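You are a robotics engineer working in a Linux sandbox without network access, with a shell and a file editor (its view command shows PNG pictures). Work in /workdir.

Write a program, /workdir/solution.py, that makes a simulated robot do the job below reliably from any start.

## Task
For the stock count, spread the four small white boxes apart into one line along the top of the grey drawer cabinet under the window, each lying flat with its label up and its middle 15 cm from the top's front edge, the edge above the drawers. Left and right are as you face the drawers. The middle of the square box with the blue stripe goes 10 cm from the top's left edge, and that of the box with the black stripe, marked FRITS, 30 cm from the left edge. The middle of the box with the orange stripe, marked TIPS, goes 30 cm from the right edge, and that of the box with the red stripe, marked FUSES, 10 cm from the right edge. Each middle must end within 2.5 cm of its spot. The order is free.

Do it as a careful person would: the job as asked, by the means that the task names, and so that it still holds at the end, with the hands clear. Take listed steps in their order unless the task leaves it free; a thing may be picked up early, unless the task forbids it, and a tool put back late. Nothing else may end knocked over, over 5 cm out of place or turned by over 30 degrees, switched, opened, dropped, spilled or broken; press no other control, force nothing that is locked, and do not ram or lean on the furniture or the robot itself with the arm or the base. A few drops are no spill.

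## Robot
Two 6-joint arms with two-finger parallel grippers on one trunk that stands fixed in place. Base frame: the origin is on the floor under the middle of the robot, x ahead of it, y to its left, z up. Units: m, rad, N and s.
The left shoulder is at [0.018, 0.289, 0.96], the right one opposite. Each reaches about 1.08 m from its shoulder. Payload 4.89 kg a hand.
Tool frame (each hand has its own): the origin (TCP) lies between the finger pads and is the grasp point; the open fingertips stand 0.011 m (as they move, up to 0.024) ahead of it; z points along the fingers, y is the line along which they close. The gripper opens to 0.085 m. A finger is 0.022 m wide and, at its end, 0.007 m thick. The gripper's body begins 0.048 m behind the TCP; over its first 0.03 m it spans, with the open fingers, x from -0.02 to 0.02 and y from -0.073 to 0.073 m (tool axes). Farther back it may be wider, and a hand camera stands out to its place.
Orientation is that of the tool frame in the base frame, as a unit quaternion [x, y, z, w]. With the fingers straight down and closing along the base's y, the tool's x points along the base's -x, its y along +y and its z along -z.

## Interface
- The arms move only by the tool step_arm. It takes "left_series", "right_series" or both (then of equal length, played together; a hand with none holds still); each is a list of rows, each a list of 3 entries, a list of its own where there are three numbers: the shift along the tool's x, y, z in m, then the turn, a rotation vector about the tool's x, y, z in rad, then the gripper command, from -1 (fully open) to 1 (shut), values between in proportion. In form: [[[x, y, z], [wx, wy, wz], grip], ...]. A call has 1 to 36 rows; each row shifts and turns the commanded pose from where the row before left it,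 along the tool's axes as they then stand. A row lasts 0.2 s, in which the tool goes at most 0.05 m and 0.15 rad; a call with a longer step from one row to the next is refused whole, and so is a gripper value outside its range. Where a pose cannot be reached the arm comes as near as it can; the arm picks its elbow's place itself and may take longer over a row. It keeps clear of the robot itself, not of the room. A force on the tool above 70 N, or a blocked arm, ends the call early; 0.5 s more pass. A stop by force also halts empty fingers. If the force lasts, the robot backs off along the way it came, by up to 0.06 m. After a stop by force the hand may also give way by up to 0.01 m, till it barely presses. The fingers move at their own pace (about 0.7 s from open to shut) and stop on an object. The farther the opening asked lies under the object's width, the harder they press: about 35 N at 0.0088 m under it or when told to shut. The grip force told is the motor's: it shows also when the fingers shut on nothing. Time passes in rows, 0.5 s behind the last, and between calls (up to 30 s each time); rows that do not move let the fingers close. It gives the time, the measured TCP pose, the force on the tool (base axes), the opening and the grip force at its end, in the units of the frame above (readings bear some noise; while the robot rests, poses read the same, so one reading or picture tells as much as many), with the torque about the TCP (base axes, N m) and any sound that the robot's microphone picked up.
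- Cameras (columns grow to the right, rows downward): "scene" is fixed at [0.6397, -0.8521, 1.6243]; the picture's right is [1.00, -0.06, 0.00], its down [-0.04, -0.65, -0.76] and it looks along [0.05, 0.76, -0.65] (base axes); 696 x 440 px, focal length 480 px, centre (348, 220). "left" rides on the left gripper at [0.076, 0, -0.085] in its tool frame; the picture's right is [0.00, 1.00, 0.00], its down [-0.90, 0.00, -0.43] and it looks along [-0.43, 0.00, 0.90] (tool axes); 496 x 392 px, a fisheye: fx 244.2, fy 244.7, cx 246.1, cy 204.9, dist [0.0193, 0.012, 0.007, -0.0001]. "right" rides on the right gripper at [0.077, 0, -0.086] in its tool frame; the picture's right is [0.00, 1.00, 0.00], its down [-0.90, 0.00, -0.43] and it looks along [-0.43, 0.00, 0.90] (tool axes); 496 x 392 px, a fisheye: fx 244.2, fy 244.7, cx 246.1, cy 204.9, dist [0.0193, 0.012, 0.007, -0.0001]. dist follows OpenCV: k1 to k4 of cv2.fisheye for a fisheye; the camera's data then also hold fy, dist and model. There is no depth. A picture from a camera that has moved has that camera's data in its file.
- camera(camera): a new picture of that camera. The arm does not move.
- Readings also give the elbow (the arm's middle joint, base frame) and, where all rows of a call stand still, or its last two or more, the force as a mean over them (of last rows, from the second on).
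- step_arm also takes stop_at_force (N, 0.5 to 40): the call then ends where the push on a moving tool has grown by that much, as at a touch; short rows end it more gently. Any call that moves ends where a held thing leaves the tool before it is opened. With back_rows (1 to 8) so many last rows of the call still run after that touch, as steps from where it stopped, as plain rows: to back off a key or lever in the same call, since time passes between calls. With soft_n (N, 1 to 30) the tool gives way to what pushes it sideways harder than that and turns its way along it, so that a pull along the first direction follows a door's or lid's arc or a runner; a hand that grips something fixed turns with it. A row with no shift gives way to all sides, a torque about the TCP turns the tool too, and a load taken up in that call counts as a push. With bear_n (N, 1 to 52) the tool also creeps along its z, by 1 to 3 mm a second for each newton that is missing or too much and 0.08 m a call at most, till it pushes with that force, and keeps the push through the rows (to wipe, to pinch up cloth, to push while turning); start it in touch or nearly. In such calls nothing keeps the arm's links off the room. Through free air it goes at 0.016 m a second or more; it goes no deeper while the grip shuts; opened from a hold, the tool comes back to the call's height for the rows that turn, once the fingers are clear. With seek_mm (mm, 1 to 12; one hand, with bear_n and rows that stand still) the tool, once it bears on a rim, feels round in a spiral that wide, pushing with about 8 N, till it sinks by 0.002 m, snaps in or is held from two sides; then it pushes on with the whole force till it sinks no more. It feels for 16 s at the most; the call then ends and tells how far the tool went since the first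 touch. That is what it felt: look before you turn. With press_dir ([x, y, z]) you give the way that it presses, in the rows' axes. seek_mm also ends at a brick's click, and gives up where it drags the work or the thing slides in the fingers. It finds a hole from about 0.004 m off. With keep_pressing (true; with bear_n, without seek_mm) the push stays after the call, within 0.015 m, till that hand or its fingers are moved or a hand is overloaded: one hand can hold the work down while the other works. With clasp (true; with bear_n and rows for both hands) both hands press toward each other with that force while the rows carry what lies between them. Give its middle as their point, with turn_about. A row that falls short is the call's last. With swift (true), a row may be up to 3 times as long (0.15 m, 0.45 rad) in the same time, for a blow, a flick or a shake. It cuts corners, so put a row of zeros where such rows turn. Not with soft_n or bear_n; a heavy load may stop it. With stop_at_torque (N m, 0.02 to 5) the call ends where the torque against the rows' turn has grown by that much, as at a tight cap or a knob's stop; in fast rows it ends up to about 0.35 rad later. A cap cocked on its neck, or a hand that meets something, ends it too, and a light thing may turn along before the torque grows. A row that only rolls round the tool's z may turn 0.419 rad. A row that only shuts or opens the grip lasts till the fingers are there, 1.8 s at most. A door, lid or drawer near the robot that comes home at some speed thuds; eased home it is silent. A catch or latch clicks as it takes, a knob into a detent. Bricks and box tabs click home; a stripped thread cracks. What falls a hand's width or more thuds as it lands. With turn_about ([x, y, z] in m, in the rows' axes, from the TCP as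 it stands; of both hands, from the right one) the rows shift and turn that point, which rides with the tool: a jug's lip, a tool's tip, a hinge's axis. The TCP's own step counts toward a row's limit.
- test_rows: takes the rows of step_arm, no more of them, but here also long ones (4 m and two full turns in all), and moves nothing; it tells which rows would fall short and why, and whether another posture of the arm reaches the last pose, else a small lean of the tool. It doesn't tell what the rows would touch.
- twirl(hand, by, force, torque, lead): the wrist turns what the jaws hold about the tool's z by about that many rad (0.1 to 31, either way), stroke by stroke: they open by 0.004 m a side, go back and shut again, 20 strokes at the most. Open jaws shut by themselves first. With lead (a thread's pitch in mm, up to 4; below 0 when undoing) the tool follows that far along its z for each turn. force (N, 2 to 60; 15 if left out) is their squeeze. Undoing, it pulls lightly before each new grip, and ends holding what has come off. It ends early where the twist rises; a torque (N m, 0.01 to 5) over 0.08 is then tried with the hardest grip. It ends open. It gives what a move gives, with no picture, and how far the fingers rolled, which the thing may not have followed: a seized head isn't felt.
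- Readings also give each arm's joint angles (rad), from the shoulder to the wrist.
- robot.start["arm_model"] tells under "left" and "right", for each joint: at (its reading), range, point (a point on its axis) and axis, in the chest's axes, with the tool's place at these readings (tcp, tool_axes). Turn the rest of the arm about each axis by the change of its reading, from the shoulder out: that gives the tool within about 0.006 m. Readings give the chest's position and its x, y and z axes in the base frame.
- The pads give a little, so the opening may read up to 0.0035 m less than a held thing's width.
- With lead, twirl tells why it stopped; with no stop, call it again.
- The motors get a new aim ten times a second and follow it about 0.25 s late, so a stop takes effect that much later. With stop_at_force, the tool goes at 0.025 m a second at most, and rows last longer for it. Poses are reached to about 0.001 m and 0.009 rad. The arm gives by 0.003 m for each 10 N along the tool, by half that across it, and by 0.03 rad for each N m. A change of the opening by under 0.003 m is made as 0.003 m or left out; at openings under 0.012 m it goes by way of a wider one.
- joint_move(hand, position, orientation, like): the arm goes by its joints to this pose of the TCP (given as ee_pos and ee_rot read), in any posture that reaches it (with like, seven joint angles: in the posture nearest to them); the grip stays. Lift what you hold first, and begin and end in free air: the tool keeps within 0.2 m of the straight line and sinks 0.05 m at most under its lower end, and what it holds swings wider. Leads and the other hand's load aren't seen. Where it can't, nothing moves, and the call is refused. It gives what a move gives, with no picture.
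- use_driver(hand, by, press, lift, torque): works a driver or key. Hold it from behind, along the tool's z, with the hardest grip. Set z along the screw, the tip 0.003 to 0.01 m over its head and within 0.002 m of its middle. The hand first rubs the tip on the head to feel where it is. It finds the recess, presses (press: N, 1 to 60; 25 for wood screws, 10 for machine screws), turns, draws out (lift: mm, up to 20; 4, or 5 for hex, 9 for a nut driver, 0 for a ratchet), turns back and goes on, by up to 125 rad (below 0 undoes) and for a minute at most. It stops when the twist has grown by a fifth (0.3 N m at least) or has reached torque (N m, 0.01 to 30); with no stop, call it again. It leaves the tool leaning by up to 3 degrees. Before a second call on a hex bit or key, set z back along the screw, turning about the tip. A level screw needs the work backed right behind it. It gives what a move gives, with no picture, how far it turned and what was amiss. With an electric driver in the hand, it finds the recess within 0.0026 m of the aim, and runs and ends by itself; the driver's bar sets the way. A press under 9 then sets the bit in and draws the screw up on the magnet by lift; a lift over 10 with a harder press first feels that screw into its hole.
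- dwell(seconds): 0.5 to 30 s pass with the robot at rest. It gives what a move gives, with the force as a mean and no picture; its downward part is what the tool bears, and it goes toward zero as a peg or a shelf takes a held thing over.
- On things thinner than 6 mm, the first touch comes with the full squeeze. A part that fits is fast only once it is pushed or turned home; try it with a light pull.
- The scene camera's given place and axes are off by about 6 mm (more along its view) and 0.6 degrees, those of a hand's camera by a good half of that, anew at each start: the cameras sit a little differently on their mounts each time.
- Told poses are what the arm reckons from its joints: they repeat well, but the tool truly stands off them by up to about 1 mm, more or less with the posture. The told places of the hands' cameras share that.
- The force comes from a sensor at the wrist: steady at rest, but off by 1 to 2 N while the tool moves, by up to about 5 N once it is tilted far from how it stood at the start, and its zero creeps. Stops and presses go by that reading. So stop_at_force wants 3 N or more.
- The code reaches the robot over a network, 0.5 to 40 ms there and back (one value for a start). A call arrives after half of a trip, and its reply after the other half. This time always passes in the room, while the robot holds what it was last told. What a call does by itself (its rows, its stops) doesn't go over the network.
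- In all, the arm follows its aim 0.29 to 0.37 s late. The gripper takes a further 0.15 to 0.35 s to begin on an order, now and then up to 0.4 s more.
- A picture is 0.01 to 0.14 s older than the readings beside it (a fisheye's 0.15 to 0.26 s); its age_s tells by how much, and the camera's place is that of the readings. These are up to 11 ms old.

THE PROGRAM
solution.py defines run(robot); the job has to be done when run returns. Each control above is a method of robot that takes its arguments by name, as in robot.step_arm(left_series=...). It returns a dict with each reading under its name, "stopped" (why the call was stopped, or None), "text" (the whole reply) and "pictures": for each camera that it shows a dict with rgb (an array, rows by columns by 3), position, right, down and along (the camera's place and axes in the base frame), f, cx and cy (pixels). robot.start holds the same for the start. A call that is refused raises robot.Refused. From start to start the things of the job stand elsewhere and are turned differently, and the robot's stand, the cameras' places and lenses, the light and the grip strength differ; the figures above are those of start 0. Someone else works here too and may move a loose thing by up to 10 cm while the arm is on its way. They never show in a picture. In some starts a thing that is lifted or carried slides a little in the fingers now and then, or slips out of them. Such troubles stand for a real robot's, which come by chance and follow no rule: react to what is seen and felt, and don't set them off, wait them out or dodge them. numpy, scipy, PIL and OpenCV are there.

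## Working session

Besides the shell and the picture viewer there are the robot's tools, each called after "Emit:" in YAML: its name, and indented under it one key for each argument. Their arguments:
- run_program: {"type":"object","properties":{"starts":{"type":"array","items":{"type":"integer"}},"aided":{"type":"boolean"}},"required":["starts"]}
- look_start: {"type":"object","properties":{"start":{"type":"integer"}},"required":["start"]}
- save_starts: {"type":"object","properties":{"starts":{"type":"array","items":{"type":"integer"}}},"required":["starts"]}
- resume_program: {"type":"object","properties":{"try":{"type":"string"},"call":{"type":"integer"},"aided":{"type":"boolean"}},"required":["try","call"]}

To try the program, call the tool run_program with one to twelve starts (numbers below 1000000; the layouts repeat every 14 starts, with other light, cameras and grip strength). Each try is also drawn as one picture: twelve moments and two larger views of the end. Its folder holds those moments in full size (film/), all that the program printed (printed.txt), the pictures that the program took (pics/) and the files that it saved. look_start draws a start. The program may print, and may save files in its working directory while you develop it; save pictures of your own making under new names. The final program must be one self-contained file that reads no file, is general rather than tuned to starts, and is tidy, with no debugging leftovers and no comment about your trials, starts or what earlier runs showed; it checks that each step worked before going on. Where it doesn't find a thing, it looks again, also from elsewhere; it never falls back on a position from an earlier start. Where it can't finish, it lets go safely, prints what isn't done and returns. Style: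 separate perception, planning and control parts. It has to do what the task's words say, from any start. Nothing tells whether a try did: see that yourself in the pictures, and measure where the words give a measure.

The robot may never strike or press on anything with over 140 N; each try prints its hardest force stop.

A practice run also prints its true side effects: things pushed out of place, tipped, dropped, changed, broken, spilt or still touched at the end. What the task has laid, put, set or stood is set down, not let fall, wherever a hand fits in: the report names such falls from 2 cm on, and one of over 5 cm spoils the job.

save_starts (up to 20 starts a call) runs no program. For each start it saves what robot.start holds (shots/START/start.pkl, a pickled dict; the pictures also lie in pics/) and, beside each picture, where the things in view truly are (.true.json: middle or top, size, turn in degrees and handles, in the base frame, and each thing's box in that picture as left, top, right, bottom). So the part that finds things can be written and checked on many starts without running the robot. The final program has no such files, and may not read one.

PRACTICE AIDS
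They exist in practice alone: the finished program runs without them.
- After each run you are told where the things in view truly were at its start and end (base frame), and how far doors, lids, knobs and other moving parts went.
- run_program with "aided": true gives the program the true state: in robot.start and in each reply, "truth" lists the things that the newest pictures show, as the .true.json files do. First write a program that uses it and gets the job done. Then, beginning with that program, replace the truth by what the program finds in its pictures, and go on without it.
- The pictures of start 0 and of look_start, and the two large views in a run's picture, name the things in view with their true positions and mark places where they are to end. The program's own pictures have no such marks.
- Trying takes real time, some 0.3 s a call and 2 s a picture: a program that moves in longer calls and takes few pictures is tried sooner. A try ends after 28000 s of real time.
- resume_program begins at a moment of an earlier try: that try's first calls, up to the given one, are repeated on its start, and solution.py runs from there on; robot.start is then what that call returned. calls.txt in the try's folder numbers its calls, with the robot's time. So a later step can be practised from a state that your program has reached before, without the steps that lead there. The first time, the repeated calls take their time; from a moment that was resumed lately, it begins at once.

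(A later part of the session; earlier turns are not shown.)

```bash
cd /workdir && cat src/d_control.py src/z_shim.py src/z_exp.py
```

```text
# --------------------------------------------------------------------------------------
# Control
# --------------------------------------------------------------------------------------

TRAVEL_HEIGHT = 0.085          # an empty hand's TCP over the top
TOUCH_FORCE = 4.0
SQUEEZE = 0.010                # the opening asked lies this far under the box's width
MOST_ROUNDS = 16

# Where the left hand looks from, the right one mirrored: back from the front edge, out from
# the middle, height over the top, yaw and lean in degrees. The first is the overview.
LOOKOUTS = ((0.10, 0.17, 0.25, 0, 13), (0.18, 0.20, 0.17, -50, 20),
            (0.14, 0.19, 0.16, 0, 0), (0.13, 0.24, 0.18, 50, 10))


class Setback(Exception):
    """A move did not work out; the hand is empty, and it is time for a fresh look."""


class Trouble(Exception):
    """The job cannot be taken further."""


class Arms:
    """Moves the two hands through poses and keeps their latest readings."""

    def __init__(self, robot):
        self.robot = robot
        self.readings = dict(robot.start)
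        self.asked = {side: FULL_OPENING for side in SIDES}

    def frame(self, side):
        return (np.array(self.readings[f"{side}_ee_pos"], float),
                Rotation.from_quat(self.readings[f"{side}_ee_rot"]).as_matrix())

    def pose(self, side):
        position, axes = self.frame(side)
        yaw = math.atan2(-axes[0, 1], axes[1, 1])
        return Pose(position, yaw, math.atan2(axes[:2, 2] @ heading(yaw), -axes[2, 2]))

    def opening(self, side):
        return self.readings[f"{side}_grip_width"]

    def rows(self, side, path, stride):
        position, axes = self.frame(side)
        grip = 1 - 2 * self.asked[side] / FULL_OPENING
        rows, previous = [], self.pose(side)
        for pose in path:
            swing = Rotation.from_matrix(axes.T @ pose.axes).magnitude()
            count = math.ceil(max(np.linalg.norm(pose.position - position) / stride,
                                  swing / min(0.12, 4 * stride + 0.02), 1))
            for i in range(1, count + 1):
                step = previous.towards(pose, i / count)
                rows.append([(axes.T @ (step.position - position)).tolist(),
                             Rotation.from_matrix(axes.T @ step.axes).as_rotvec().tolist(), grip])
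                position, axes = step.position, step.axes
            previous = pose
        return rows

    def follow(self, paths, stride=0.04, settle=2, **options):
        """Takes each hand through its list of poses. Returns why it was stopped, or None."""
        series = {side: self.rows(side, path, stride) for side, path in paths.items()}
        length = max(len(rows) for rows in series.values()) + settle
        for side, rows in series.items():
            still = [[0.0] * 3, [0.0] * 3, 1 - 2 * self.asked[side] / FULL_OPENING]
            rows += [still] * (length - len(rows))
        for first in range(0, length, 36):
            part = {f"{side}_series": rows[first:first + 36] for side, rows in series.items()}
            reply = self.robot.step_arm(**part, **options)
            self.readings.update(reply)
            if reply["stopped"]:
                return reply["stopped"]
        return None

    def set_opening(self, side, opening):
        self.asked[side] = opening
        self.follow({side: []}, settle=3)

    def feel_towards(self, side, pose, force):
        """Goes slowly to a pose, or until the hand touches something."""
        self.follow({side: [pose]}, stride=0.004, stop_at_force=force)

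    def is_at(self, side, pose, within=0.003):
        position, axes = self.frame(side)
        return (np.linalg.norm(position - pose.position) < within
                and Rotation.from_matrix(axes.T @ pose.axes).magnitude() < 12 * within)

    def travel(self, goals, opening=FULL_OPENING):
        """Brings empty hands to their poses, passing well over the boxes."""
        level = TOP_HEIGHT + TRAVEL_HEIGHT
        goals = {side: goal for side, goal in goals.items()
                 if not self.is_at(side, goal) or self.asked[side] != opening}
        if not goals:
            return True

        def above(pose):
            return pose.backed(max(0.0, level - pose.position[2]) / math.cos(pose.lean))

        low = {side: [above(self.pose(side))] for side in goals
               if self.pose(side).position[2] < level - 0.015}
        if low:
            self.follow(low, stride=0.03, settle=0)
        for side in goals:
            self.asked[side] = opening
        self.follow({side: [above(goal), goal] if goal.position[2] < level else [goal]
                     for side, goal in goals.items()})
        astray = {side: [goal] for side, goal in goals.items() if not self.is_at(side, goal)}
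        if astray:
            self.follow(astray, stride=0.02)
        return all(self.is_at(side, goal, 0.006) for side, goal in goals.items())


class Job:
    """Looks, plans and moves box after box until a fresh look finds them all in place."""

    def __init__(self, robot):
        self.robot = robot
        self.arms = Arms(robot)
        self.reaches = {side: Reach(robot.start, side) for side in SIDES}
        self.rest = {side: Pose(reach.base + [0.40, 0.0, 0.24], 0.0, 0.0)
                     for side, reach in self.reaches.items()}
        self.corrections = {camera: np.zeros(3) for camera in ("scene", *SIDES)}
        self.tracker = self.planner = None
        self.in_hand = None

    # Looking

    def view(self, camera, picture):
        if camera not in SIDES:
            return View(picture, self.corrections[camera])
        return View(picture, self.corrections[camera],
                    self.arms.frame(camera), self.arms.opening(camera))

    def look(self, camera):
        return self.view(camera, self.robot.camera(camera=camera)["pictures"][camera])

    def look_from(self, top, lookout):
        """Both hands' views from one of the lookouts."""
        back, out, height, yaw, lean = lookout
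        goals = {side: Pose(np.append(top.to_base([back, sign * out]), TOP_HEIGHT + height),
                            top.yaw + sign * math.radians(yaw), math.radians(lean))
                 for side, sign in LEFTWARD.items()}
        for side in SIDES:
            if self.arms.pose(side).position[2] < TOP_HEIGHT + 0.13:
                self.arms.travel({side: goals[side]})
        self.arms.travel(goals)
        return [self.look(side) for side in SIDES]

    def find_top(self):
        """Calibrates the hands' cameras and measures the top. Returns it with their views."""
        views = {camera: [self.view(camera, self.robot.start["pictures"][camera])]
                 for camera in self.corrections}
        for lookout in LOOKOUTS:
            rough, _ = fit_top(list(itertools.chain(*views.values())))
            near = []
            for side, view in zip(SIDES, self.look_from(rough, lookout)):
                views[side].append(view.corrected(np.zeros(3)))
                self.corrections[side] = calibrate_hand_camera(views[side])
                near.append(view.corrected(self.corrections[side]))
            top, (front, _, left, right) = fit_top(near, rough)
            if front > 0.2 and left + right > 0.3:
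                return top, near
        raise Trouble("the edges of the cabinet's top were not found")

    def get_bearings(self):
        """Finds the top, has a first look for the boxes and calibrates the fixed camera on them."""
        top, hand_views = self.find_top()
        self.tracker, self.planner = Tracker(top), Planner(top, self.reaches)
        scene = self.view("scene", self.robot.start["pictures"]["scene"])
        boxes = [box for box, _ in find_boxes(scene, top, KINDS, [])]
        if len(boxes) >= 2:
            self.corrections["scene"] = calibrate_scene_camera(scene, boxes, hand_views)
        for box in boxes:
            self.tracker.expect(replace(box, xy=box.xy + (self.corrections["scene"] @ scene.axes)[:2]))

    def survey(self):
        """Looks from one place after another until every box is confirmed afresh."""
        tracker = self.tracker
        tracker.seen, tracker.confirmed = set(), set()
        for lookout in LOOKOUTS:
            views = self.look_from(tracker.top, lookout)
            for view in views:
                tracker.follow(view)
            for view in views:
                tracker.search(view, set(tracker.confirmed))
            if lookout is LOOKOUTS[0]:
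                self.arms.travel(self.rest)
                view = self.look("scene")
                tracker.search(view, tracker.follow(view))
            if len(tracker.confirmed) == len(KINDS):
                break
        for kind in set(KINDS) - tracker.seen:
            tracker.forget(kind)

    # Handling

    def aim(self, move):
        """Hovers over the box and fits the move to what the hand sees from there."""
        kind = move.source.kind
        move = self.planner.refit(move, self.tracker.boxes)
        for _ in range(3):
            if move is None:
                break
            side, hover = move.grasp.side, move.grasp.pose(move.source).backed(HOVER)
            self.arms.travel({other: self.rest[other] for other in SIDES if other != side})
            if not self.arms.travel({side: hover}, move.grasp.opening(kind)):
                self.give_up(move, "the hand did not get there")
            if kind not in self.tracker.follow(self.look(side)):
                self.give_up(move, "it does not show where it was")
            planned, move = move, self.planner.refit(move, self.tracker.boxes)
            if move and move.grasp == planned.grasp and move.source.apart(planned.source) < 0.01:
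                return move
        raise Setback(f"{kind.name}: the planned move no longer fits")

    def give_up(self, move, reason):
        """Ends a try at a box, so that it is sought afresh and taken in another way."""
        self.planner.failures.append(move)
        self.tracker.forget(move.source.kind)
        raise Setback(f"{move.source.kind.name}: {reason}")

    def pick_up(self, move):
        kind, side, pose = move.source.kind, move.grasp.side, move.grasp.pose(move.source)
        self.arms.follow({side: [pose.backed(HOVER - 0.005)]}, stride=0.02, settle=1)
        self.arms.feel_towards(side, pose, TOUCH_FORCE + 1)
        if not self.arms.is_at(side, pose, 0.004):
            self.give_up(move, "the fingers met something on the way down")
        fit = follow_box(self.look(side), move.source, 0.008)
        if not fit or fit[0].apart(move.source) > 0.016:
            self.give_up(move, "it does not show between the fingers")
        self.in_hand = move
        self.arms.set_opening(side, move.grasp.width(kind) - SQUEEZE)
        if abs(self.arms.opening(side) - move.grasp.width(kind) + 0.001) > 0.004:
            self.release()
            self.give_up(move, "the fingers did not close on its sides")

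    def check_hold(self):
        """Ends the move if the fingers have closed on air."""
        move = self.in_hand
        kind = move.source.kind
        if self.arms.opening(move.grasp.side) < move.grasp.width(kind) - 0.7 * SQUEEZE:
            self.release()
            self.tracker.forget(kind)
            raise Setback(f"{kind.name}: it slipped out of the fingers")

    def carry(self, poses):
        """Lifts the held box to the first pose and takes it through the others."""
        side = self.in_hand.grasp.side
        for part, stride in ((poses[:1], 0.015), (poses[1:], 0.025)):
            self.arms.follow({side: part}, stride=stride, settle=1)
            self.check_hold()
        if not self.arms.is_at(side, poses[-1]):
            self.arms.follow({side: poses[-1:]}, stride=0.02)
            self.check_hold()

    def lower(self, box):
        """Lowers the held box to a place until it touches. False if it met something
        a box's height over the top."""
        side, pose = self.in_hand.grasp.side, self.in_hand.grasp.pose(box)
        self.arms.feel_towards(side, pose.raised(-0.0015), TOUCH_FORCE)
        self.check_hold()
        return self.arms.pose(side).position[2] < pose.position[2] + 0.018

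    def release(self):
        """Opens the fingers and draws them back."""
        move, self.in_hand = self.in_hand, None
        side = move.grasp.side
        self.arms.set_opening(side, move.grasp.opening(move.source.kind))
        if self.arms.pose(side).position[2] < TOP_HEIGHT + TRAVEL_HEIGHT:
            self.arms.follow({side: [self.arms.pose(side).backed(HOVER)]}, stride=0.02)

    def carry_out(self, move):
        """Makes a move. False if a close look shows that the box is in place as it lies."""
        kind = move.source.kind
        move = self.aim(move)
        if self.planner.error(move.source) <= GOOD_ENOUGH:
            return False
        self.pick_up(move)
        self.carry(move.carry_poses())
        if not self.lower(move.target):
            self.carry(move.carry_poses()[::-1])
            self.lower(move.source)
            self.release()
            raise Setback(f"{kind.name}: something lies where it was to go, so it was put back")
        self.release()
        self.tracker.expect(move.target)
        if kind not in self.tracker.follow(self.look(move.grasp.side)):
            raise Setback(f"{kind.name}: it does not show where it was set down")
        return True

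    # The whole job

    def do(self):
        self.get_bearings()
        self.survey()
        for _ in range(MOST_ROUNDS):
            try:
                if not any([self.carry_out(move) for move in self.planner.plan(self.tracker.boxes)]):
                    return
            except Setback as setback:
                print(f"{setback}; looking again.")
            self.survey()

    def withdraw(self):
        """Sets down what a hand still holds, and takes both hands back to rest."""
        if self.in_hand:
            side = self.in_hand.grasp.side
            here = self.arms.pose(side)
            low = self.in_hand.grasp.pose(self.in_hand.source).position[2]
            self.arms.feel_towards(side, here.raised(low - here.position[2]), TOUCH_FORCE)
            self.release()
        for side in SIDES:
            self.arms.travel({side: self.rest[side]})

    def report(self):
        boxes = self.tracker.boxes if self.tracker else {}
        for kind in KINDS:
            if kind not in boxes:
                print(f"Not done: {kind.name} was not found lying label up on the top.")
                continue
            error = self.planner.error(boxes[kind])
            verdict = "Done" if error <= TOLERANCE else "Not done"
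            print(f"{verdict}: {kind.name} lies {100 * error:.1f} cm from its spot.")


def run(robot):
    job = Job(robot)
    for step in (job.do, job.withdraw):
        try:
            step()
        except (Trouble, robot.Refused) as trouble:
            print(f"Stopped: {trouble}")
    job.report()


_run = run
def run(robot):
    import pickle, contextlib, time
    log = [dict(robot.start)]
    last = dict(robot.start)
    class Spy:
        start = robot.start
        Refused = robot.Refused
        def step_arm(self, **k):
            r = robot.step_arm(**k); last.update(r)
            if r["stopped"]: print("   [stop]", r["time"], r["stopped"][:90])
            return r
        def camera(self, **k):
            r = robot.camera(**k)
            log.append({**{a: b for a, b in last.items() if a not in ("text", "arm_model")}, **r})
            return r
    def spy(cls, name, show):
        f = getattr(cls, name)
        def g(self, *a):
            try:
                r = f(self, *a)
            except Exception:
                print("   [%d] %s raised" % (len(log) - 1, name)); raise
            print("   [%d] %s" % (len(log) - 1, name), show(self, r, *a))
            return r
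        setattr(cls, name, g)
    def boxes(t):
        return " ".join("%s(%.3f %.3f %d)%s" % (k.name[:3], *b.xy, math.degrees(b.yaw), "" if k in t.confirmed else "?") for k, b in t.boxes.items())
    if not hasattr(Job, "spied"):
        Job.spied = True
        spy(Job, "get_bearings", lambda s, r: (s.tracker.top.front.round(4), round(math.degrees(s.tracker.top.yaw), 2), boxes(s.tracker)))
        spy(Job, "survey", lambda s, r: boxes(s.tracker))
        spy(Job, "aim", lambda s, r, m: (r.source.kind.name, r.grasp.side, r.grasp.quarter, round(math.degrees(r.grasp.lean)), r.grasp.shift, round(r.cost, 2), (1000 * (r.source.xy - m.source.xy)).round(1), r.target.xy.round(3)))
        spy(Job, "pick_up", lambda s, r, m: s.arms.opening(m.grasp.side))
        spy(Job, "lower", lambda s, r, b: (r, (1000 * (s.arms.pose(s.in_hand.grasp.side).position - s.in_hand.grasp.pose(b).position)).round(1)))
        spy(Job, "carry_out", lambda s, r, m: (1000 * (s.tracker.boxes[m.source.kind].xy - m.target.xy)).round(1))
    try:
        with open('out.txt', 'w') as f, contextlib.redirect_stdout(f):
            t = time.process_time()
            _run(Spy())
            print("robot time", last["time"], "cpu", round(time.process_time() - t, 1), "pictures", len(log))
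    finally:
        pickle.dump(log, open("log.pkl", "wb"))


def _prelude(job):
    rng = np.random.default_rng(int(job.robot.start["pictures"]["scene"]["position"][0] * 1e4))
    tr, pl = job.tracker, job.planner
    def others(k): return [b for kk, b in tr.boxes.items() if kk != k]
    if SCENARIO == "far":
        for lookout in LOOKOUTS[1:]:
            job.look_from(tr.top, lookout)
            print("lookout", lookout, [(job.arms.pose(s).position.round(3), round(math.degrees(job.arms.pose(s).yaw))) for s in SIDES])
        k = KINDS[[0, 3][rng.integers(2)]]
        for x in np.arange(tr.top.front[0] + 0.37, 0.9, -0.005):
            m = pl.best_move(tr.boxes[k], np.array([x, tr.boxes[k].xy[1]]), others(k), pl.grasps(tr.boxes[k], others(k)))
            if m:
                print("far", k.name, x)
                m = job.aim(m); job.pick_up(m); job.carry(m.carry_poses()); job.lower(m.target); job.release()
                return
    if SCENARIO == "lean":
        k, base = (KINDS[1], KINDS[2]) if rng.random() < 0.5 else (KINDS[2], KINDS[1])
        for kind, end in ((base, tr.top.to_base([0.14, 0.2 * (1 if base is KINDS[2] else -1)])), (k, tr.top.to_base([0.12, 0.0]))):
            m = pl.best_move(tr.boxes[kind], end, others(kind), pl.grasps(tr.boxes[kind], others(kind)))
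            m = job.aim(m); job.pick_up(m); job.carry(m.carry_poses())
            if kind is base:
                job.lower(m.target); job.release(); tr.expect(m.target)
        b = tr.boxes[base]
        way = heading(rng.uniform(0.6, 2.5) * (-1 if base is KINDS[2] else 1))
        yaw = m.target.yaw + rng.choice([0, rng.uniform(-0.8, 0.8)])
        want = -rng.uniform(0.003, 0.018)
        for d in np.arange(0.12, 0, -0.001):
            t = Box(k, b.xy + d * way, yaw)
            if min(b.distance(t.outline()).min(), t.distance(b.outline()).min()) < want: break
        job.arms.follow({m.grasp.side: [m.grasp.pose(t).raised(CARRY_HEIGHT)]}, stride=0.02)
        job.arms.set_opening(m.grasp.side, 0.085)
        job.release()
        r = job.robot.camera(camera=m.grasp.side)
        print("dropped", round(want, 3), [(x["name"], x["centre"], x["tilt"], x["yaw"]) for x in r["truth"] if x["name"][:4].upper() == k.name[:4]])

_bearings = Job.get_bearings
def _with_prelude(self):
    _bearings(self)
    for _ in range(4):
        try:
            self.survey(); _prelude(self); break
        except Setback as e:
            print("prelude", e)
Job.get_bearings = _with_prelude
```

```bash
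cd /workdir && for s in 22 24 26; do echo == $s; cat runs/011_start$s/out.txt | cut -c1-200 | head -70; done; ls runs/011_start24; cat dev/show.py
```

```text
== 22
   [5] survey FUS(0.891 0.037 118) MEM(0.863 -0.063 7) TIP(0.757 0.040 -178) FRI(0.757 -0.040 179)
   [6] aim ('TIPS', 'left', 2, 0, 0.0, np.float64(0.8), array([-0.2,  0.6]), array([0.758, 0.201]))
   [7] pick_up raised
prelude TIPS: it does not show between the fingers
   [10] survey FUS(0.891 0.037 118) MEM(0.863 -0.063 7) FRI(0.756 -0.040 179) TIP(0.678 0.027 -179)
   [11] aim ('TIPS', 'left', 2, 0, 0.0, np.float64(0.99), array([-0.2,  0.4]), array([0.758, 0.201]))
   [12] pick_up 0.0493
   [12] lower (np.True_, array([ 0.2, -0.1,  0.7]))
   [13] aim ('FRITS', 'left', 2, 0, 0.0, np.float64(0.73), array([0.2, 0.4]), array([0.738, 0.001]))
   [14] pick_up 0.0493
dropped -0.011 [('frits box', [0.766, 0.152, 0.955], 36, 177.0)]
   [15] get_bearings (array([0.618, 0.001]), -0.06, 'FUS(0.891 0.037 118) MEM(0.863 -0.063 7) FRI(0.757 -0.039 179) TIP(0.761 0.201 179)')
   [18] survey FUS(0.891 0.037 118) MEM(0.863 -0.063 7) FRI(0.764 0.145 0) TIP(0.759 0.201 179)
   [19] aim ('FUSES', 'right', 3, 20, 0.0, np.float64(1.14), array([ 1. , -1.3]), array([ 0.76 , -0.299]))
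   [20] pick_up 0.0701
   [stop] 101.2 stopped in row 12 (right hand): the force on the tool changed by as much as was asked; the
   [20] lower (np.True_, array([0.9, 0.8, 0.6]))
   [21] carry_out [0.9 0.6]
   [22] aim ('MEMBRANES', 'left', 0, 27, 0.0, np.float64(1.21), array([ 0.6, -1.6]), array([0.76 , 0.301]))
   [23] pick_up 0.0688
   [stop] 128.4 stopped in row 12 (left hand): the force on the tool changed by as much as was asked; the 
   [23] lower (np.True_, array([0.5, 0.2, 0.9]))
   [24] carry_out [-0.6  0.9]
   [25] aim raised
   [25] carry_out raised
FRITS: it does not show where it was; looking again.
   [28] survey FUS(0.761 -0.299 89) MEM(0.760 0.302 0) TIP(0.758 0.201 179) FRI(0.764 0.145 0)
   [29] aim ('FRITS', 'left', 1, 0, 0.0, np.float64(1.32), array([3.3, 1.5]), array([0.76 , 0.101]))
   [30] pick_up 0.0704
   [30] lower (np.True_, array([ 0.6,  0.4, -0. ]))
   [31] carry_out [4.4 0.6]
   [32] aim ('TIPS', 'left', 2, 12, 0.0, np.float64(1.04), array([0., 0.]), array([ 0.76 , -0.099]))
   [33] pick_up 0.0493
   [stop] 189.2 stopped in row 13 (left hand): the force on the tool changed by as much as was asked; the 
   [33] lower (np.True_, array([ 0.4, -0.1, -0.4]))
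   [34] carry_out [-0.7 -0.2]
   [37] survey FUS(0.761 -0.299 89) MEM(0.760 0.302 0) TIP(0.759 -0.099 -179) FRI(0.764 0.101 -87)
Done: MEMBRANES lies 0.1 cm from its spot.
Done: FRITS lies 0.4 cm from its spot.
Done: TIPS lies 0.1 cm from its spot.
Done: FUSES lies 0.1 cm from its spot.
robot time 201.6 cpu 16.1 pictures 38
== 24
   [5] survey FRI(0.738 -0.089 -179) FUS(0.844 0.009 149) TIP(0.739 -0.010 178) MEM(0.875 -0.113 -129)
   [6] aim ('TIPS', 'left', 2, 0, 0.0, np.float64(0.8), array([-0.9, -0.4]), array([0.757, 0.151]))
   [7] pick_up 0.0493
   [stop] 30.9 stopped in row 13 (left hand): the force on the tool changed by as much as was asked; the 
   [7] lower (np.True_, array([-0.1, -0. , -0.5]))
   [8] aim ('FRITS', 'left', 2, 0, 0.0, np.float64(0.72), array([-0.4, -0.2]), array([ 0.737, -0.049]))
   [9] pick_up 0.0493
dropped -0.015 [('frits box', [0.743, 0.107, 0.955], 39, 180.0)]
   [10] get_bearings (array([ 0.6175, -0.049 ]), 0.06, 'FRI(0.738 -0.090 -179) FUS(0.844 0.009 149) TIP(0.757 0.150 -179) MEM(0.875 -0.113 -129)')
   [15] survey FRI(0.742 0.089 -3) FUS(0.844 0.008 149) TIP(0.757 0.149 179) MEM(0.875 -0.112 -129)
   [16] aim ('FUSES', 'right', 2, 20, 0.0, np.float64(0.99), array([0. , 1.8]), array([ 0.76 , -0.349]))
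   [17] pick_up 0.0499
   [stop] 89.8 stopped in row 13 (right hand): the force on the tool changed by as much as was asked; the
   [17] lower (np.True_, array([ 0.5, -0.3, -0.1]))
   [18] carry_out [ 0.  -0.2]
   [20] aim ('FRITS', 'left', 1, 0, 0.0, np.float64(1.49), array([-1.4, 10. ]), array([0.759, 0.051]))
   [21] pick_up 0.0688
   [stop] 117.0 stopped in row 13 (left hand): the force on the tool changed by as much as was asked; the 
   [21] lower (np.True_, array([-0.1, -0.4,  0.3]))
   [22] carry_out [10.2 -0.4]
   [23] aim ('MEMBRANES', 'left', 1, 27, 0.0, np.float64(1.23), array([ 3.1, -2.9]), array([0.759, 0.251]))
   [24] pick_up 0.0688
   [stop] 139.4 stopped in row 13 (left hand): the force on the tool changed by as much as was asked; the 
   [24] lower (np.True_, array([0. , 0.4, 0. ]))
   [25] carry_out [-1.6  0. ]
   [26] aim ('TIPS', 'left', 2, 12, 0.0, np.float64(1.11), array([-0.2,  2.3]), array([ 0.76 , -0.149]))
   [27] pick_up 0.0493
   [stop] 161.3 stopped in row 12 (left hand): the force on the tool changed by as much as was asked; the 
   [27] lower (np.True_, array([0.3, 0.2, 1. ]))
   [28] carry_out [ 1.  -0.2]
   [31] survey FRI(0.770 0.051 -90) FUS(0.760 -0.349 -179) TIP(0.761 -0.149 -179) MEM(0.757 0.251 -89)
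   [32] aim ('FRITS', 'left', 2, 0, 0.0, np.float64(0.77), array([-1.4,  0.4]), array([0.759, 0.051]))
   [32] carry_out [ 8.8 -0. ]
Done: MEMBRANES lies 0.2 cm from its spot.
Done: FRITS lies 0.9 cm from its spot.
Done: TIPS lies 0.1 cm from its spot.
Done: FUSES lies 0.0 cm from its spot.
robot time 183.1 cpu 13.0 pictures 33
== 26
   [5] survey MEM(0.871 -0.056 -88) FUS(0.873 0.043 -24) TIP(0.741 0.040 179) FRI(0.741 -0.040 -179)
   [6] aim ('TIPS', 'left', 2, 0, 0.0, np.float64(0.8), array([-1.2, -0.4]), array([0.759, 0.199]))
   [7] pick_up 0.0487
   [stop] 30.3 stopped in row 13 (left hand): the force on the tool changed by as much as was asked; the 
   [7] lower (np.True_, array([0.8, 0.4, 0.2]))
   [8] aim ('FRITS', 'left', 2, 0, 0.0, np.float64(0.72), array([-0.2,  0. ]), array([ 0.739, -0.001]))
   [9] pick_up 0.0487
dropped -0.013 [('frits box', [0.78, 0.153, 0.955], 36, 180.0)]
   [10] get_bearings (array([ 6.19e-01, -5.00e-04]), -0.11, 'MEM(0.871 -0.056 -88) FUS(0.873 0.043 -24) TIP(0.761 0.196 -179) FRI(0.740 -0.041 179)')
   [19] survey MEM(0.871 -0.058 -88) FUS(0.871 0.043 -24) TIP(0.760 0.200 179) FRI(0.659 -0.361 0)?
   [21] aim ('FRITS', 'right', 0, 12, 0.0, np.float64(4.38), array([-20.8,  -8.4]), array([0.761, 0.099]))
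   [22] pick_up raised
   [22] carry_out raised
FRITS: the fingers did not close on its sides; looking again.
   [31] survey MEM(0.871 -0.058 -89) FUS(0.871 0.043 -24) TIP(0.760 0.201 -179) FRI(0.659 -0.360 0)?
   [33] aim raised
   [33] carry_out raised
FRITS: it does not show where it was; looking again.
   [42] survey MEM(0.871 -0.059 -88) FUS(0.871 0.043 -24) TIP(0.760 0.200 -179) FRI(0.660 -0.362 0)
   [44] aim raised
   [44] carry_out raised
FRITS: it does not show where it was; looking again.
   [53] survey MEM(0.871 -0.059 -89) FUS(0.871 0.044 -24) TIP(0.760 0.200 -179) FRI(0.660 -0.362 0)
   [55] aim ('FRITS', 'right', 0, 12, 0.0, np.float64(4.94), array([-21. ,  -6.9]), array([0.761, 0.099]))
   [56] pick_up raised
   [56] carry_out raised
FRITS: the fingers did not close on its sides; looking again.
   [65] survey MEM(0.871 -0.058 -89) FUS(0.870 0.043 -24) TIP(0.760 0.200 179) FRI(0.660 -0.362 0)
   [67] aim raised
   [67] carry_out raised
FRITS: it does not show where it was; looking again.
   [76] survey MEM(0.871 -0.058 -89) FUS(0.871 0.043 -24) TIP(0.760 0.200 179) FRI(0.660 -0.362 0)?
   [78] aim raised
   [78] carry_out raised
FRITS: it does not show where it was; looking again.
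   [87] survey MEM(0.871 -0.058 -89) FUS(0.871 0.043 -24) TIP(0.760 0.200 179) FRI(0.659 -0.360 0)?
   [89] aim raised
   [89] carry_out raised
FRITS: it does not show where it was; looking again.
   [98] survey MEM(0.871 -0.058 -88) FUS(0.871 0.043 -24) TIP(0.760 0.200 179)
   [99] aim ('TIPS', 'left', 2, 12, 0.0, np.float64(0.89), array([ 0.8, -0.6]), array([ 0.761, -0.101]))
   [stop] 359.6 stopped in row 8 (left hand): the force on the tool changed by as much as was asked; the c
   [99] pick_up raised
   [99] carry_out raised
TIPS: the fingers met something on the way down; looking again.
   [106] survey MEM(0.871 -0.058 -88) FUS(0.871 0.043 -24) TIP(0.763 0.202 177) FRI(0.782 0.131 -3)
   [108] aim ('FRITS', 'left', 1, 0, 0.0, np.float64(1.17), array([-1.9, 11.6]), array([0.761, 0.099]))
   [109] pick_up 0.0683
   [stop] 403.6 stopped in row 12 (left hand): the force on the tool changed by as much as was asked; the 
   [109] lower (np.True_, array([0.2, 0.3, 1.8]))
   [110] carry_out [ 2.7 -0.2]
   [111] aim ('FUSES', 'right', 0, 27, 0.0, np.float64(1.59), array([-0.8,  0.4]), array([ 0.76 , -0.301]))
   [112] pick_up 0.0501
   [stop] 430.8 stopped in row 13 (right hand): the force on the tool changed by as much as was asked; the
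   [112] lower (np.True_, array([ 0.7, -0.8, -0.6]))
   [113] carry_out [ 3.1 -0.8]
   [114] aim raised
   [114] carry_out raised
MEMBRANES: it does not show where it was; looking again.
   [117] survey FUS(0.763 -0.302 0) TIP(0.763 0.201 176) FRI(0.764 0.099 -90) MEM(0.836 -0.098 -88)
   [118] aim ('MEMBRANES', 'left', 1, 20, 0.0, np.float64(1.14), array([ 0.4, -0.2]), array([0.762, 0.299]))
   [119] pick_up 0.0672
   [stop] 474.3 stopped in row 12 (left hand): the force on the tool changed by as much as was asked; the 
   [119] lower (np.True_, array([-0.1, -0.3,  0.8]))
   [120] carry_out [-0.9 -0.8]
   [121] aim ('TIPS', 'left', 1, 12, 0.0, np.float64(1.2), array([-2.2, -0.4]), array([ 0.761, -0.101]))
   [122] pick_up 0.0683
   [stop] 498.8 stopped in row 13 (left hand): the force on the tool changed by as much as was asked; the 
   [122] lower (np.True_, array([ 0. , -0.3,  0.5]))
   [123] carry_out [-1.7 -0.4]
calls.txt
film
film.png
log.pkl
out.txt
pics
printed.txt
solution.py
"""usage: show run idx[:NAME:x:y:yaw] ..."""
from dev.data import *
from dev.t4 import draw,blines
import sys
d,log=next(runs('runs/'+sys.argv[1]));cor=cal(log);ims=[]
for a in sys.argv[2:]:
    a=a.split(':');r=log[int(a[0])];c=list(r['pictures'])[0];v=view(r,c,cor)
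    S=1.5 if c!='scene' else 1.2
    im=cv2.resize((255*v.rgb[...,::-1]).astype(np.uint8),None,fx=S,fy=S,interpolation=cv2.INTER_CUBIC)
    if len(a)>1:
        k=[k for k in KINDS if k.name[:3]==a[1]][0];b=Box(k,np.array([float(a[2]),float(a[3])]),np.radians(float(a[4])))
        for reach in (0.02,0.008):
            f,s,iv=fit_box(v,b,reach,0.12);print(a,reach,f.xy.round(4),round(np.degrees(f.yaw),1),'sup %.2f in %.2f like %.2f rival %.2f'%(s,iv,label_likeness(v,f),rival_likeness(v,f)))
        draw(v,im,blines(f)[:5],(0,0,255),np.zeros(2),S)
    cv2.putText(im,a[0],(5,25),0,0.8,(0,255,0),2);ims.append(im)
cv2.imwrite('dev/a.png',mont(ims,2))
```

```bash
cd /workdir && cat dev/data.py && python -m dev.show 011_start24 11:FRI:0.742:0.089:-3 19:FRI:0.742:0.089:-3 22:FRI:0.77:0.051:-90 22:FRI:0.779:0.051:90 29:FRI:0.77:0.051:-90 29:FRI:0.779:0.051:90
```

```text
import pickle,glob,time,os
SRC=''.join(open('src/'+f).read() for f in sorted(os.listdir('src')) if f[0] in 'ab')
exec(SRC)
from dev.mont import mont
def frame(r,h): return np.array(r[h+'_ee_pos'],float),Rotation.from_quat(r[h+'_ee_rot']).as_matrix()
def view(r,c,cor=None):
    if c=='scene': return View(r['pictures'][c],np.zeros(3))
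    return View(r['pictures'][c],np.zeros(3) if cor is None else cor[c],frame(r,c),r[c+'_grip_width'])
def truth(r):
    return {k:(Box(k,np.array(t['centre'][:2]),np.radians(t['yaw'])),t['centre'][2]-k.size[2]/2-0.93,t['tilt']) for t in r['truth'] for k in KINDS if t['name'][:4].upper()==k.name[:4]}
def ttop(r):
    t=[x for x in r['truth'] if 'top' in x][0]['top']; return Top(np.array([t[0]-0.2,t[1]]),0.0)
def runs(pat='runs/00[45]_*'):
    for d in sorted(glob.glob(pat),key=lambda d:int(d.split('start')[1])):
        yield d,pickle.load(open(d+'/log.pkl','rb'))
def cal(log):
    return {h:calibrate_hand_camera([view(r,h) for r in log[:4] if h in r['pictures']][:2]) for h in SIDES}
def shots(ns=range(60)):
    import json
    for n in ns:
        r=pickle.load(open(f'shots/{n}/start.pkl','rb'))
        t=json.load(open(f'shots/{n}/pics/000_scene.true.json'))
        r['truth']=t if isinstance(t,list) else t['things']
        yield n,r
['11', 'FRI', '0.742', '0.089', '-3'] 0.02 [0.7429 0.1056] -0.2 sup 0.32 in 0.99 like 0.05 rival 0.07
['11', 'FRI', '0.742', '0.089', '-3'] 0.008 [0.747  0.1006] -11.2 sup 0.27 in 1.00 like 0.01 rival 0.03
['19', 'FRI', '0.742', '0.089', '-3'] 0.02 [0.7395 0.1027] 1.4 sup 0.41 in 0.96 like 0.00 rival 0.05
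['19', 'FRI', '0.742', '0.089', '-3'] 0.008 [0.7394 0.1026] 1.5 sup 0.41 in 0.95 like 0.01 rival 0.06
['22', 'FRI', '0.77', '0.051', '-90'] 0.02 [0.7696 0.0508] -90.6 sup 0.62 in 1.00 like 0.70 rival 0.52
['22', 'FRI', '0.77', '0.051', '-90'] 0.008 [0.7696 0.0508] -90.6 sup 0.62 in 1.00 like 0.70 rival 0.52
['22', 'FRI', '0.779', '0.051', '90'] 0.02 [0.7792 0.0508] 89.4 sup 0.68 in 1.00 like 0.73 rival 0.45
['22', 'FRI', '0.779', '0.051', '90'] 0.008 [0.7792 0.0508] 89.6 sup 0.68 in 1.00 like 0.73 rival 0.45
['29', 'FRI', '0.77', '0.051', '-90'] 0.02 [0.77   0.0506] -90.3 sup 0.44 in 1.00 like 0.78 rival 0.49
['29', 'FRI', '0.77', '0.051', '-90'] 0.008 [0.77   0.0506] -90.3 sup 0.44 in 1.00 like 0.78 rival 0.49
['29', 'FRI', '0.779', '0.051', '90'] 0.02 [0.7796 0.0506] 89.7 sup 0.52 in 1.00 like 0.68 rival 0.41
['29', 'FRI', '0.779', '0.051', '90'] 0.008 [0.7798 0.0506] 89.6 sup 0.52 in 1.00 like 0.69 rival 0.41
```

View /workdir/dev/a.png

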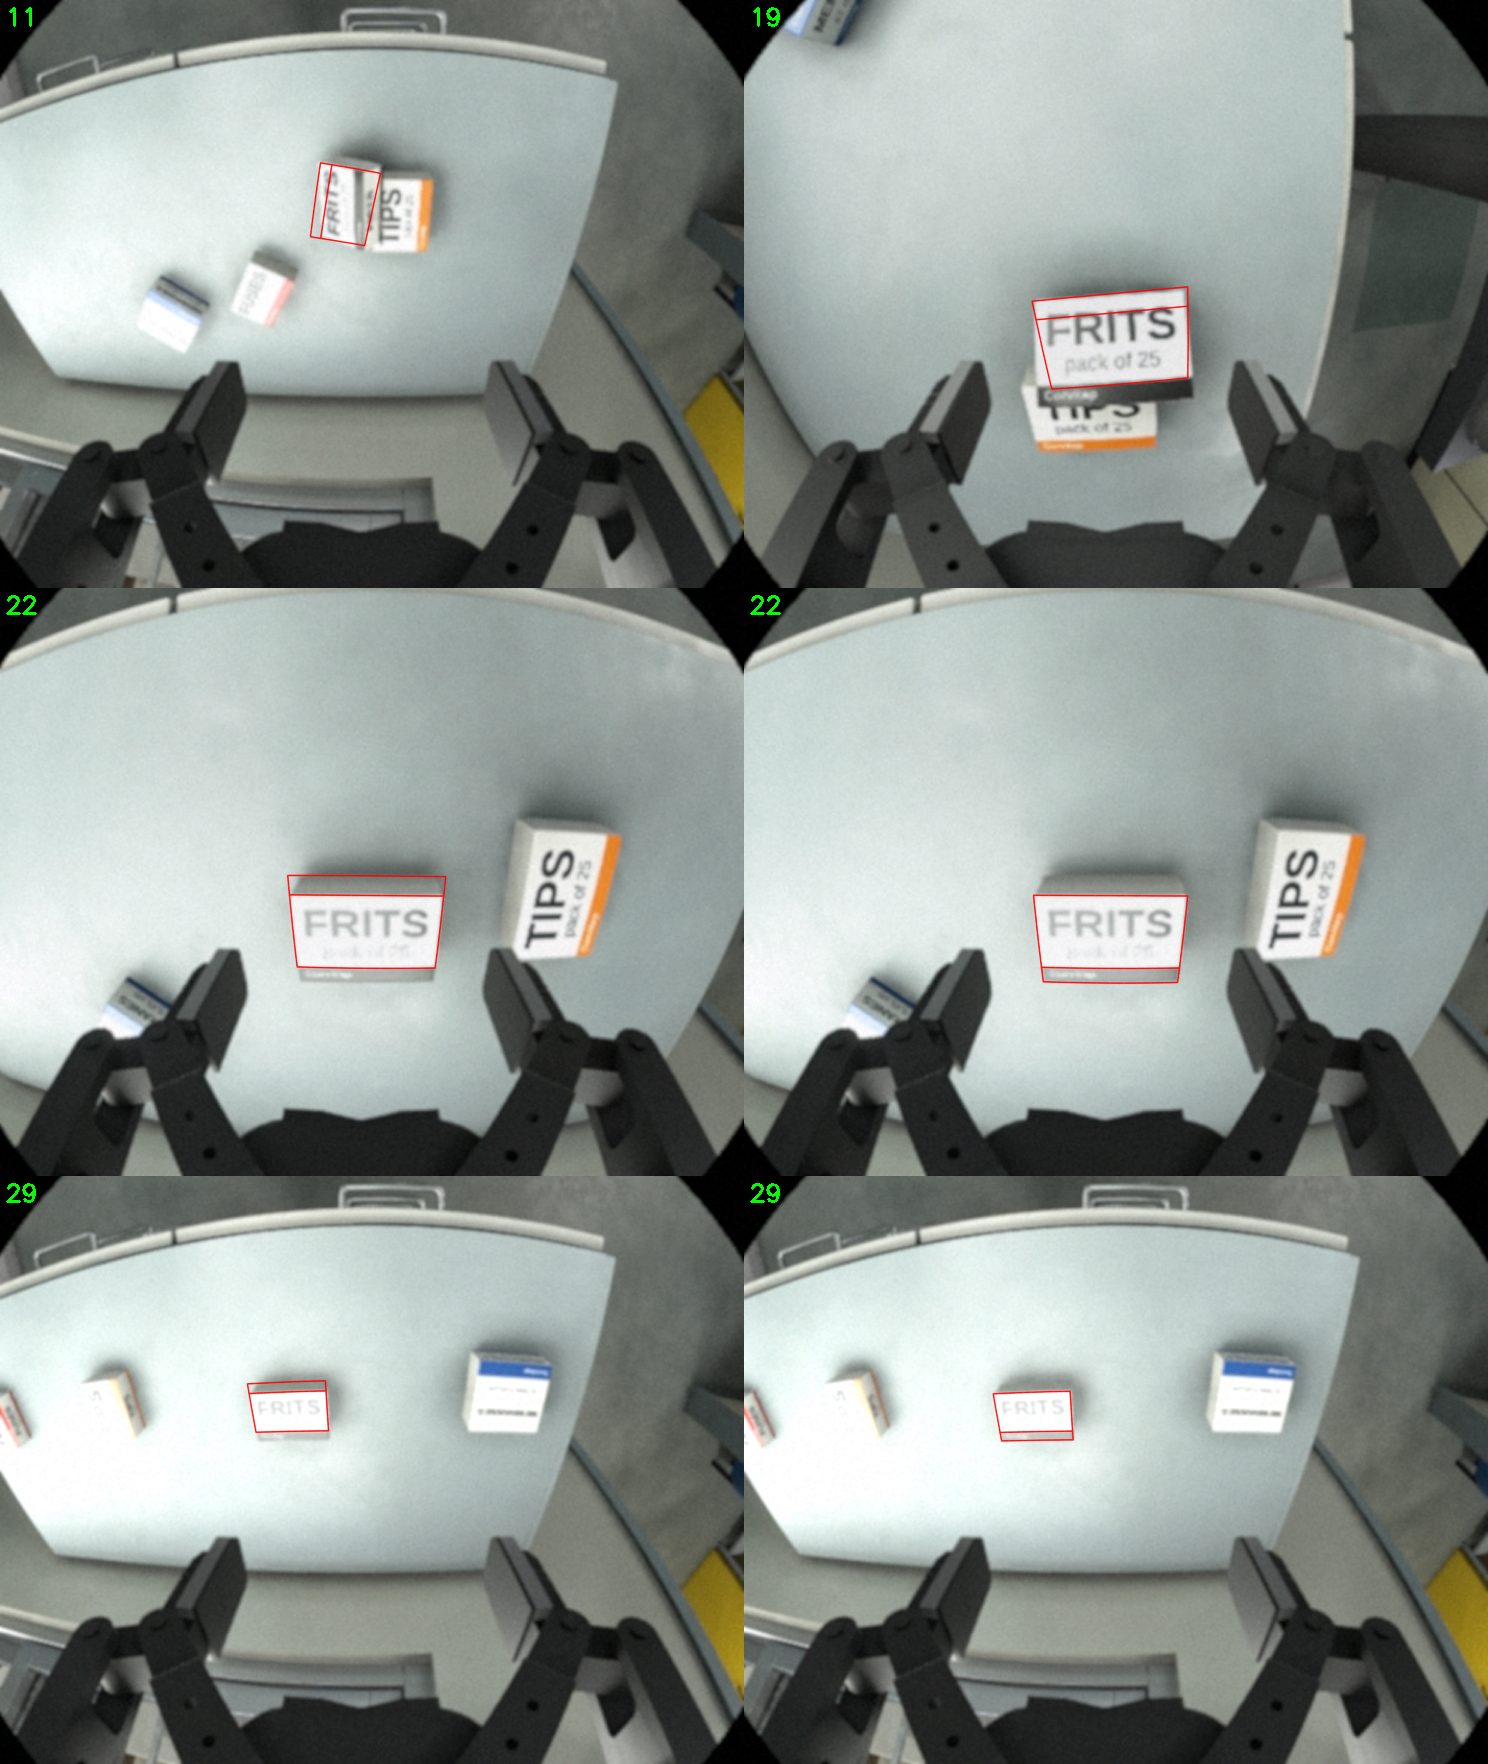

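```bash
cd /workdir && python -m dev.show 011_start26 11:FRI:0.78:0.14:180 13:FRI:0.659:-0.361:0 15:FRI:0.659:-0.361:0 17:FRI:0.659:-0.361:0 19:FRI:0.659:-0.361:0 20:FRI:0.659:-0.361:0 21:FRI:0.639:-0.369:0 22:FRI:0.639:-0.369:0
```

```text
['11', 'FRI', '0.78', '0.14', '180'] 0.02 [0.7869 0.1504] 178.8 sup 0.33 in 1.00 like 0.29 rival 0.31
['11', 'FRI', '0.78', '0.14', '180'] 0.008 [0.7868 0.1504] 178.6 sup 0.33 in 1.00 like 0.29 rival 0.31
['13', 'FRI', '0.659', '-0.361', '0'] 0.02 [ 0.6592 -0.3691] 0.6 sup 0.29 in 1.00 like 0.23 rival 0.58
['13', 'FRI', '0.659', '-0.361', '0'] 0.008 [ 0.6588 -0.369 ] 0.3 sup 0.29 in 1.00 like 0.23 rival 0.58
['15', 'FRI', '0.659', '-0.361', '0'] 0.02 [ 0.659 -0.361] 0.0 sup 0.00 in 0.00 like 0.00 rival 0.00
['15', 'FRI', '0.659', '-0.361', '0'] 0.008 [ 0.659 -0.361] 0.0 sup 0.00 in 0.00 like 0.00 rival 0.00
['17', 'FRI', '0.659', '-0.361', '0'] 0.02 [ 0.6592 -0.3608] -0.3 sup 0.35 in 1.00 like 0.81 rival 0.51
['17', 'FRI', '0.659', '-0.361', '0'] 0.008 [ 0.6592 -0.3608] -0.3 sup 0.35 in 1.00 like 0.81 rival 0.51
['19', 'FRI', '0.659', '-0.361', '0'] 0.02 [ 0.66   -0.3612] 1.1 sup 0.26 in 1.00 like 0.80 rival 0.53
['19', 'FRI', '0.659', '-0.361', '0'] 0.008 [ 0.66   -0.3612] 1.1 sup 0.26 in 1.00 like 0.80 rival 0.53
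['20', 'FRI', '0.659', '-0.361', '0'] 0.02 [ 0.6411 -0.3677] 0.0 sup 0.44 in 0.92 like 0.20 rival 0.62
['20', 'FRI', '0.659', '-0.361', '0'] 0.008 [ 0.6518 -0.3678] -0.3 sup 0.33 in 0.89 like 0.25 rival 0.62
['21', 'FRI', '0.639', '-0.369', '0'] 0.02 [ 0.6386 -0.3692] 0.0 sup 0.45 in 0.95 like 0.20 rival 0.62
['21', 'FRI', '0.639', '-0.369', '0'] 0.008 [ 0.6386 -0.3692] 0.0 sup 0.45 in 0.95 like 0.20 rival 0.62
['22', 'FRI', '0.639', '-0.369', '0'] 0.02 [ 0.6319 -0.3659] -0.9 sup 0.42 in 0.79 like 0.22 rival 0.16
['22', 'FRI', '0.639', '-0.369', '0'] 0.008 [ 0.632  -0.3656] -0.3 sup 0.43 in 0.79 like 0.20 rival 0.15
```

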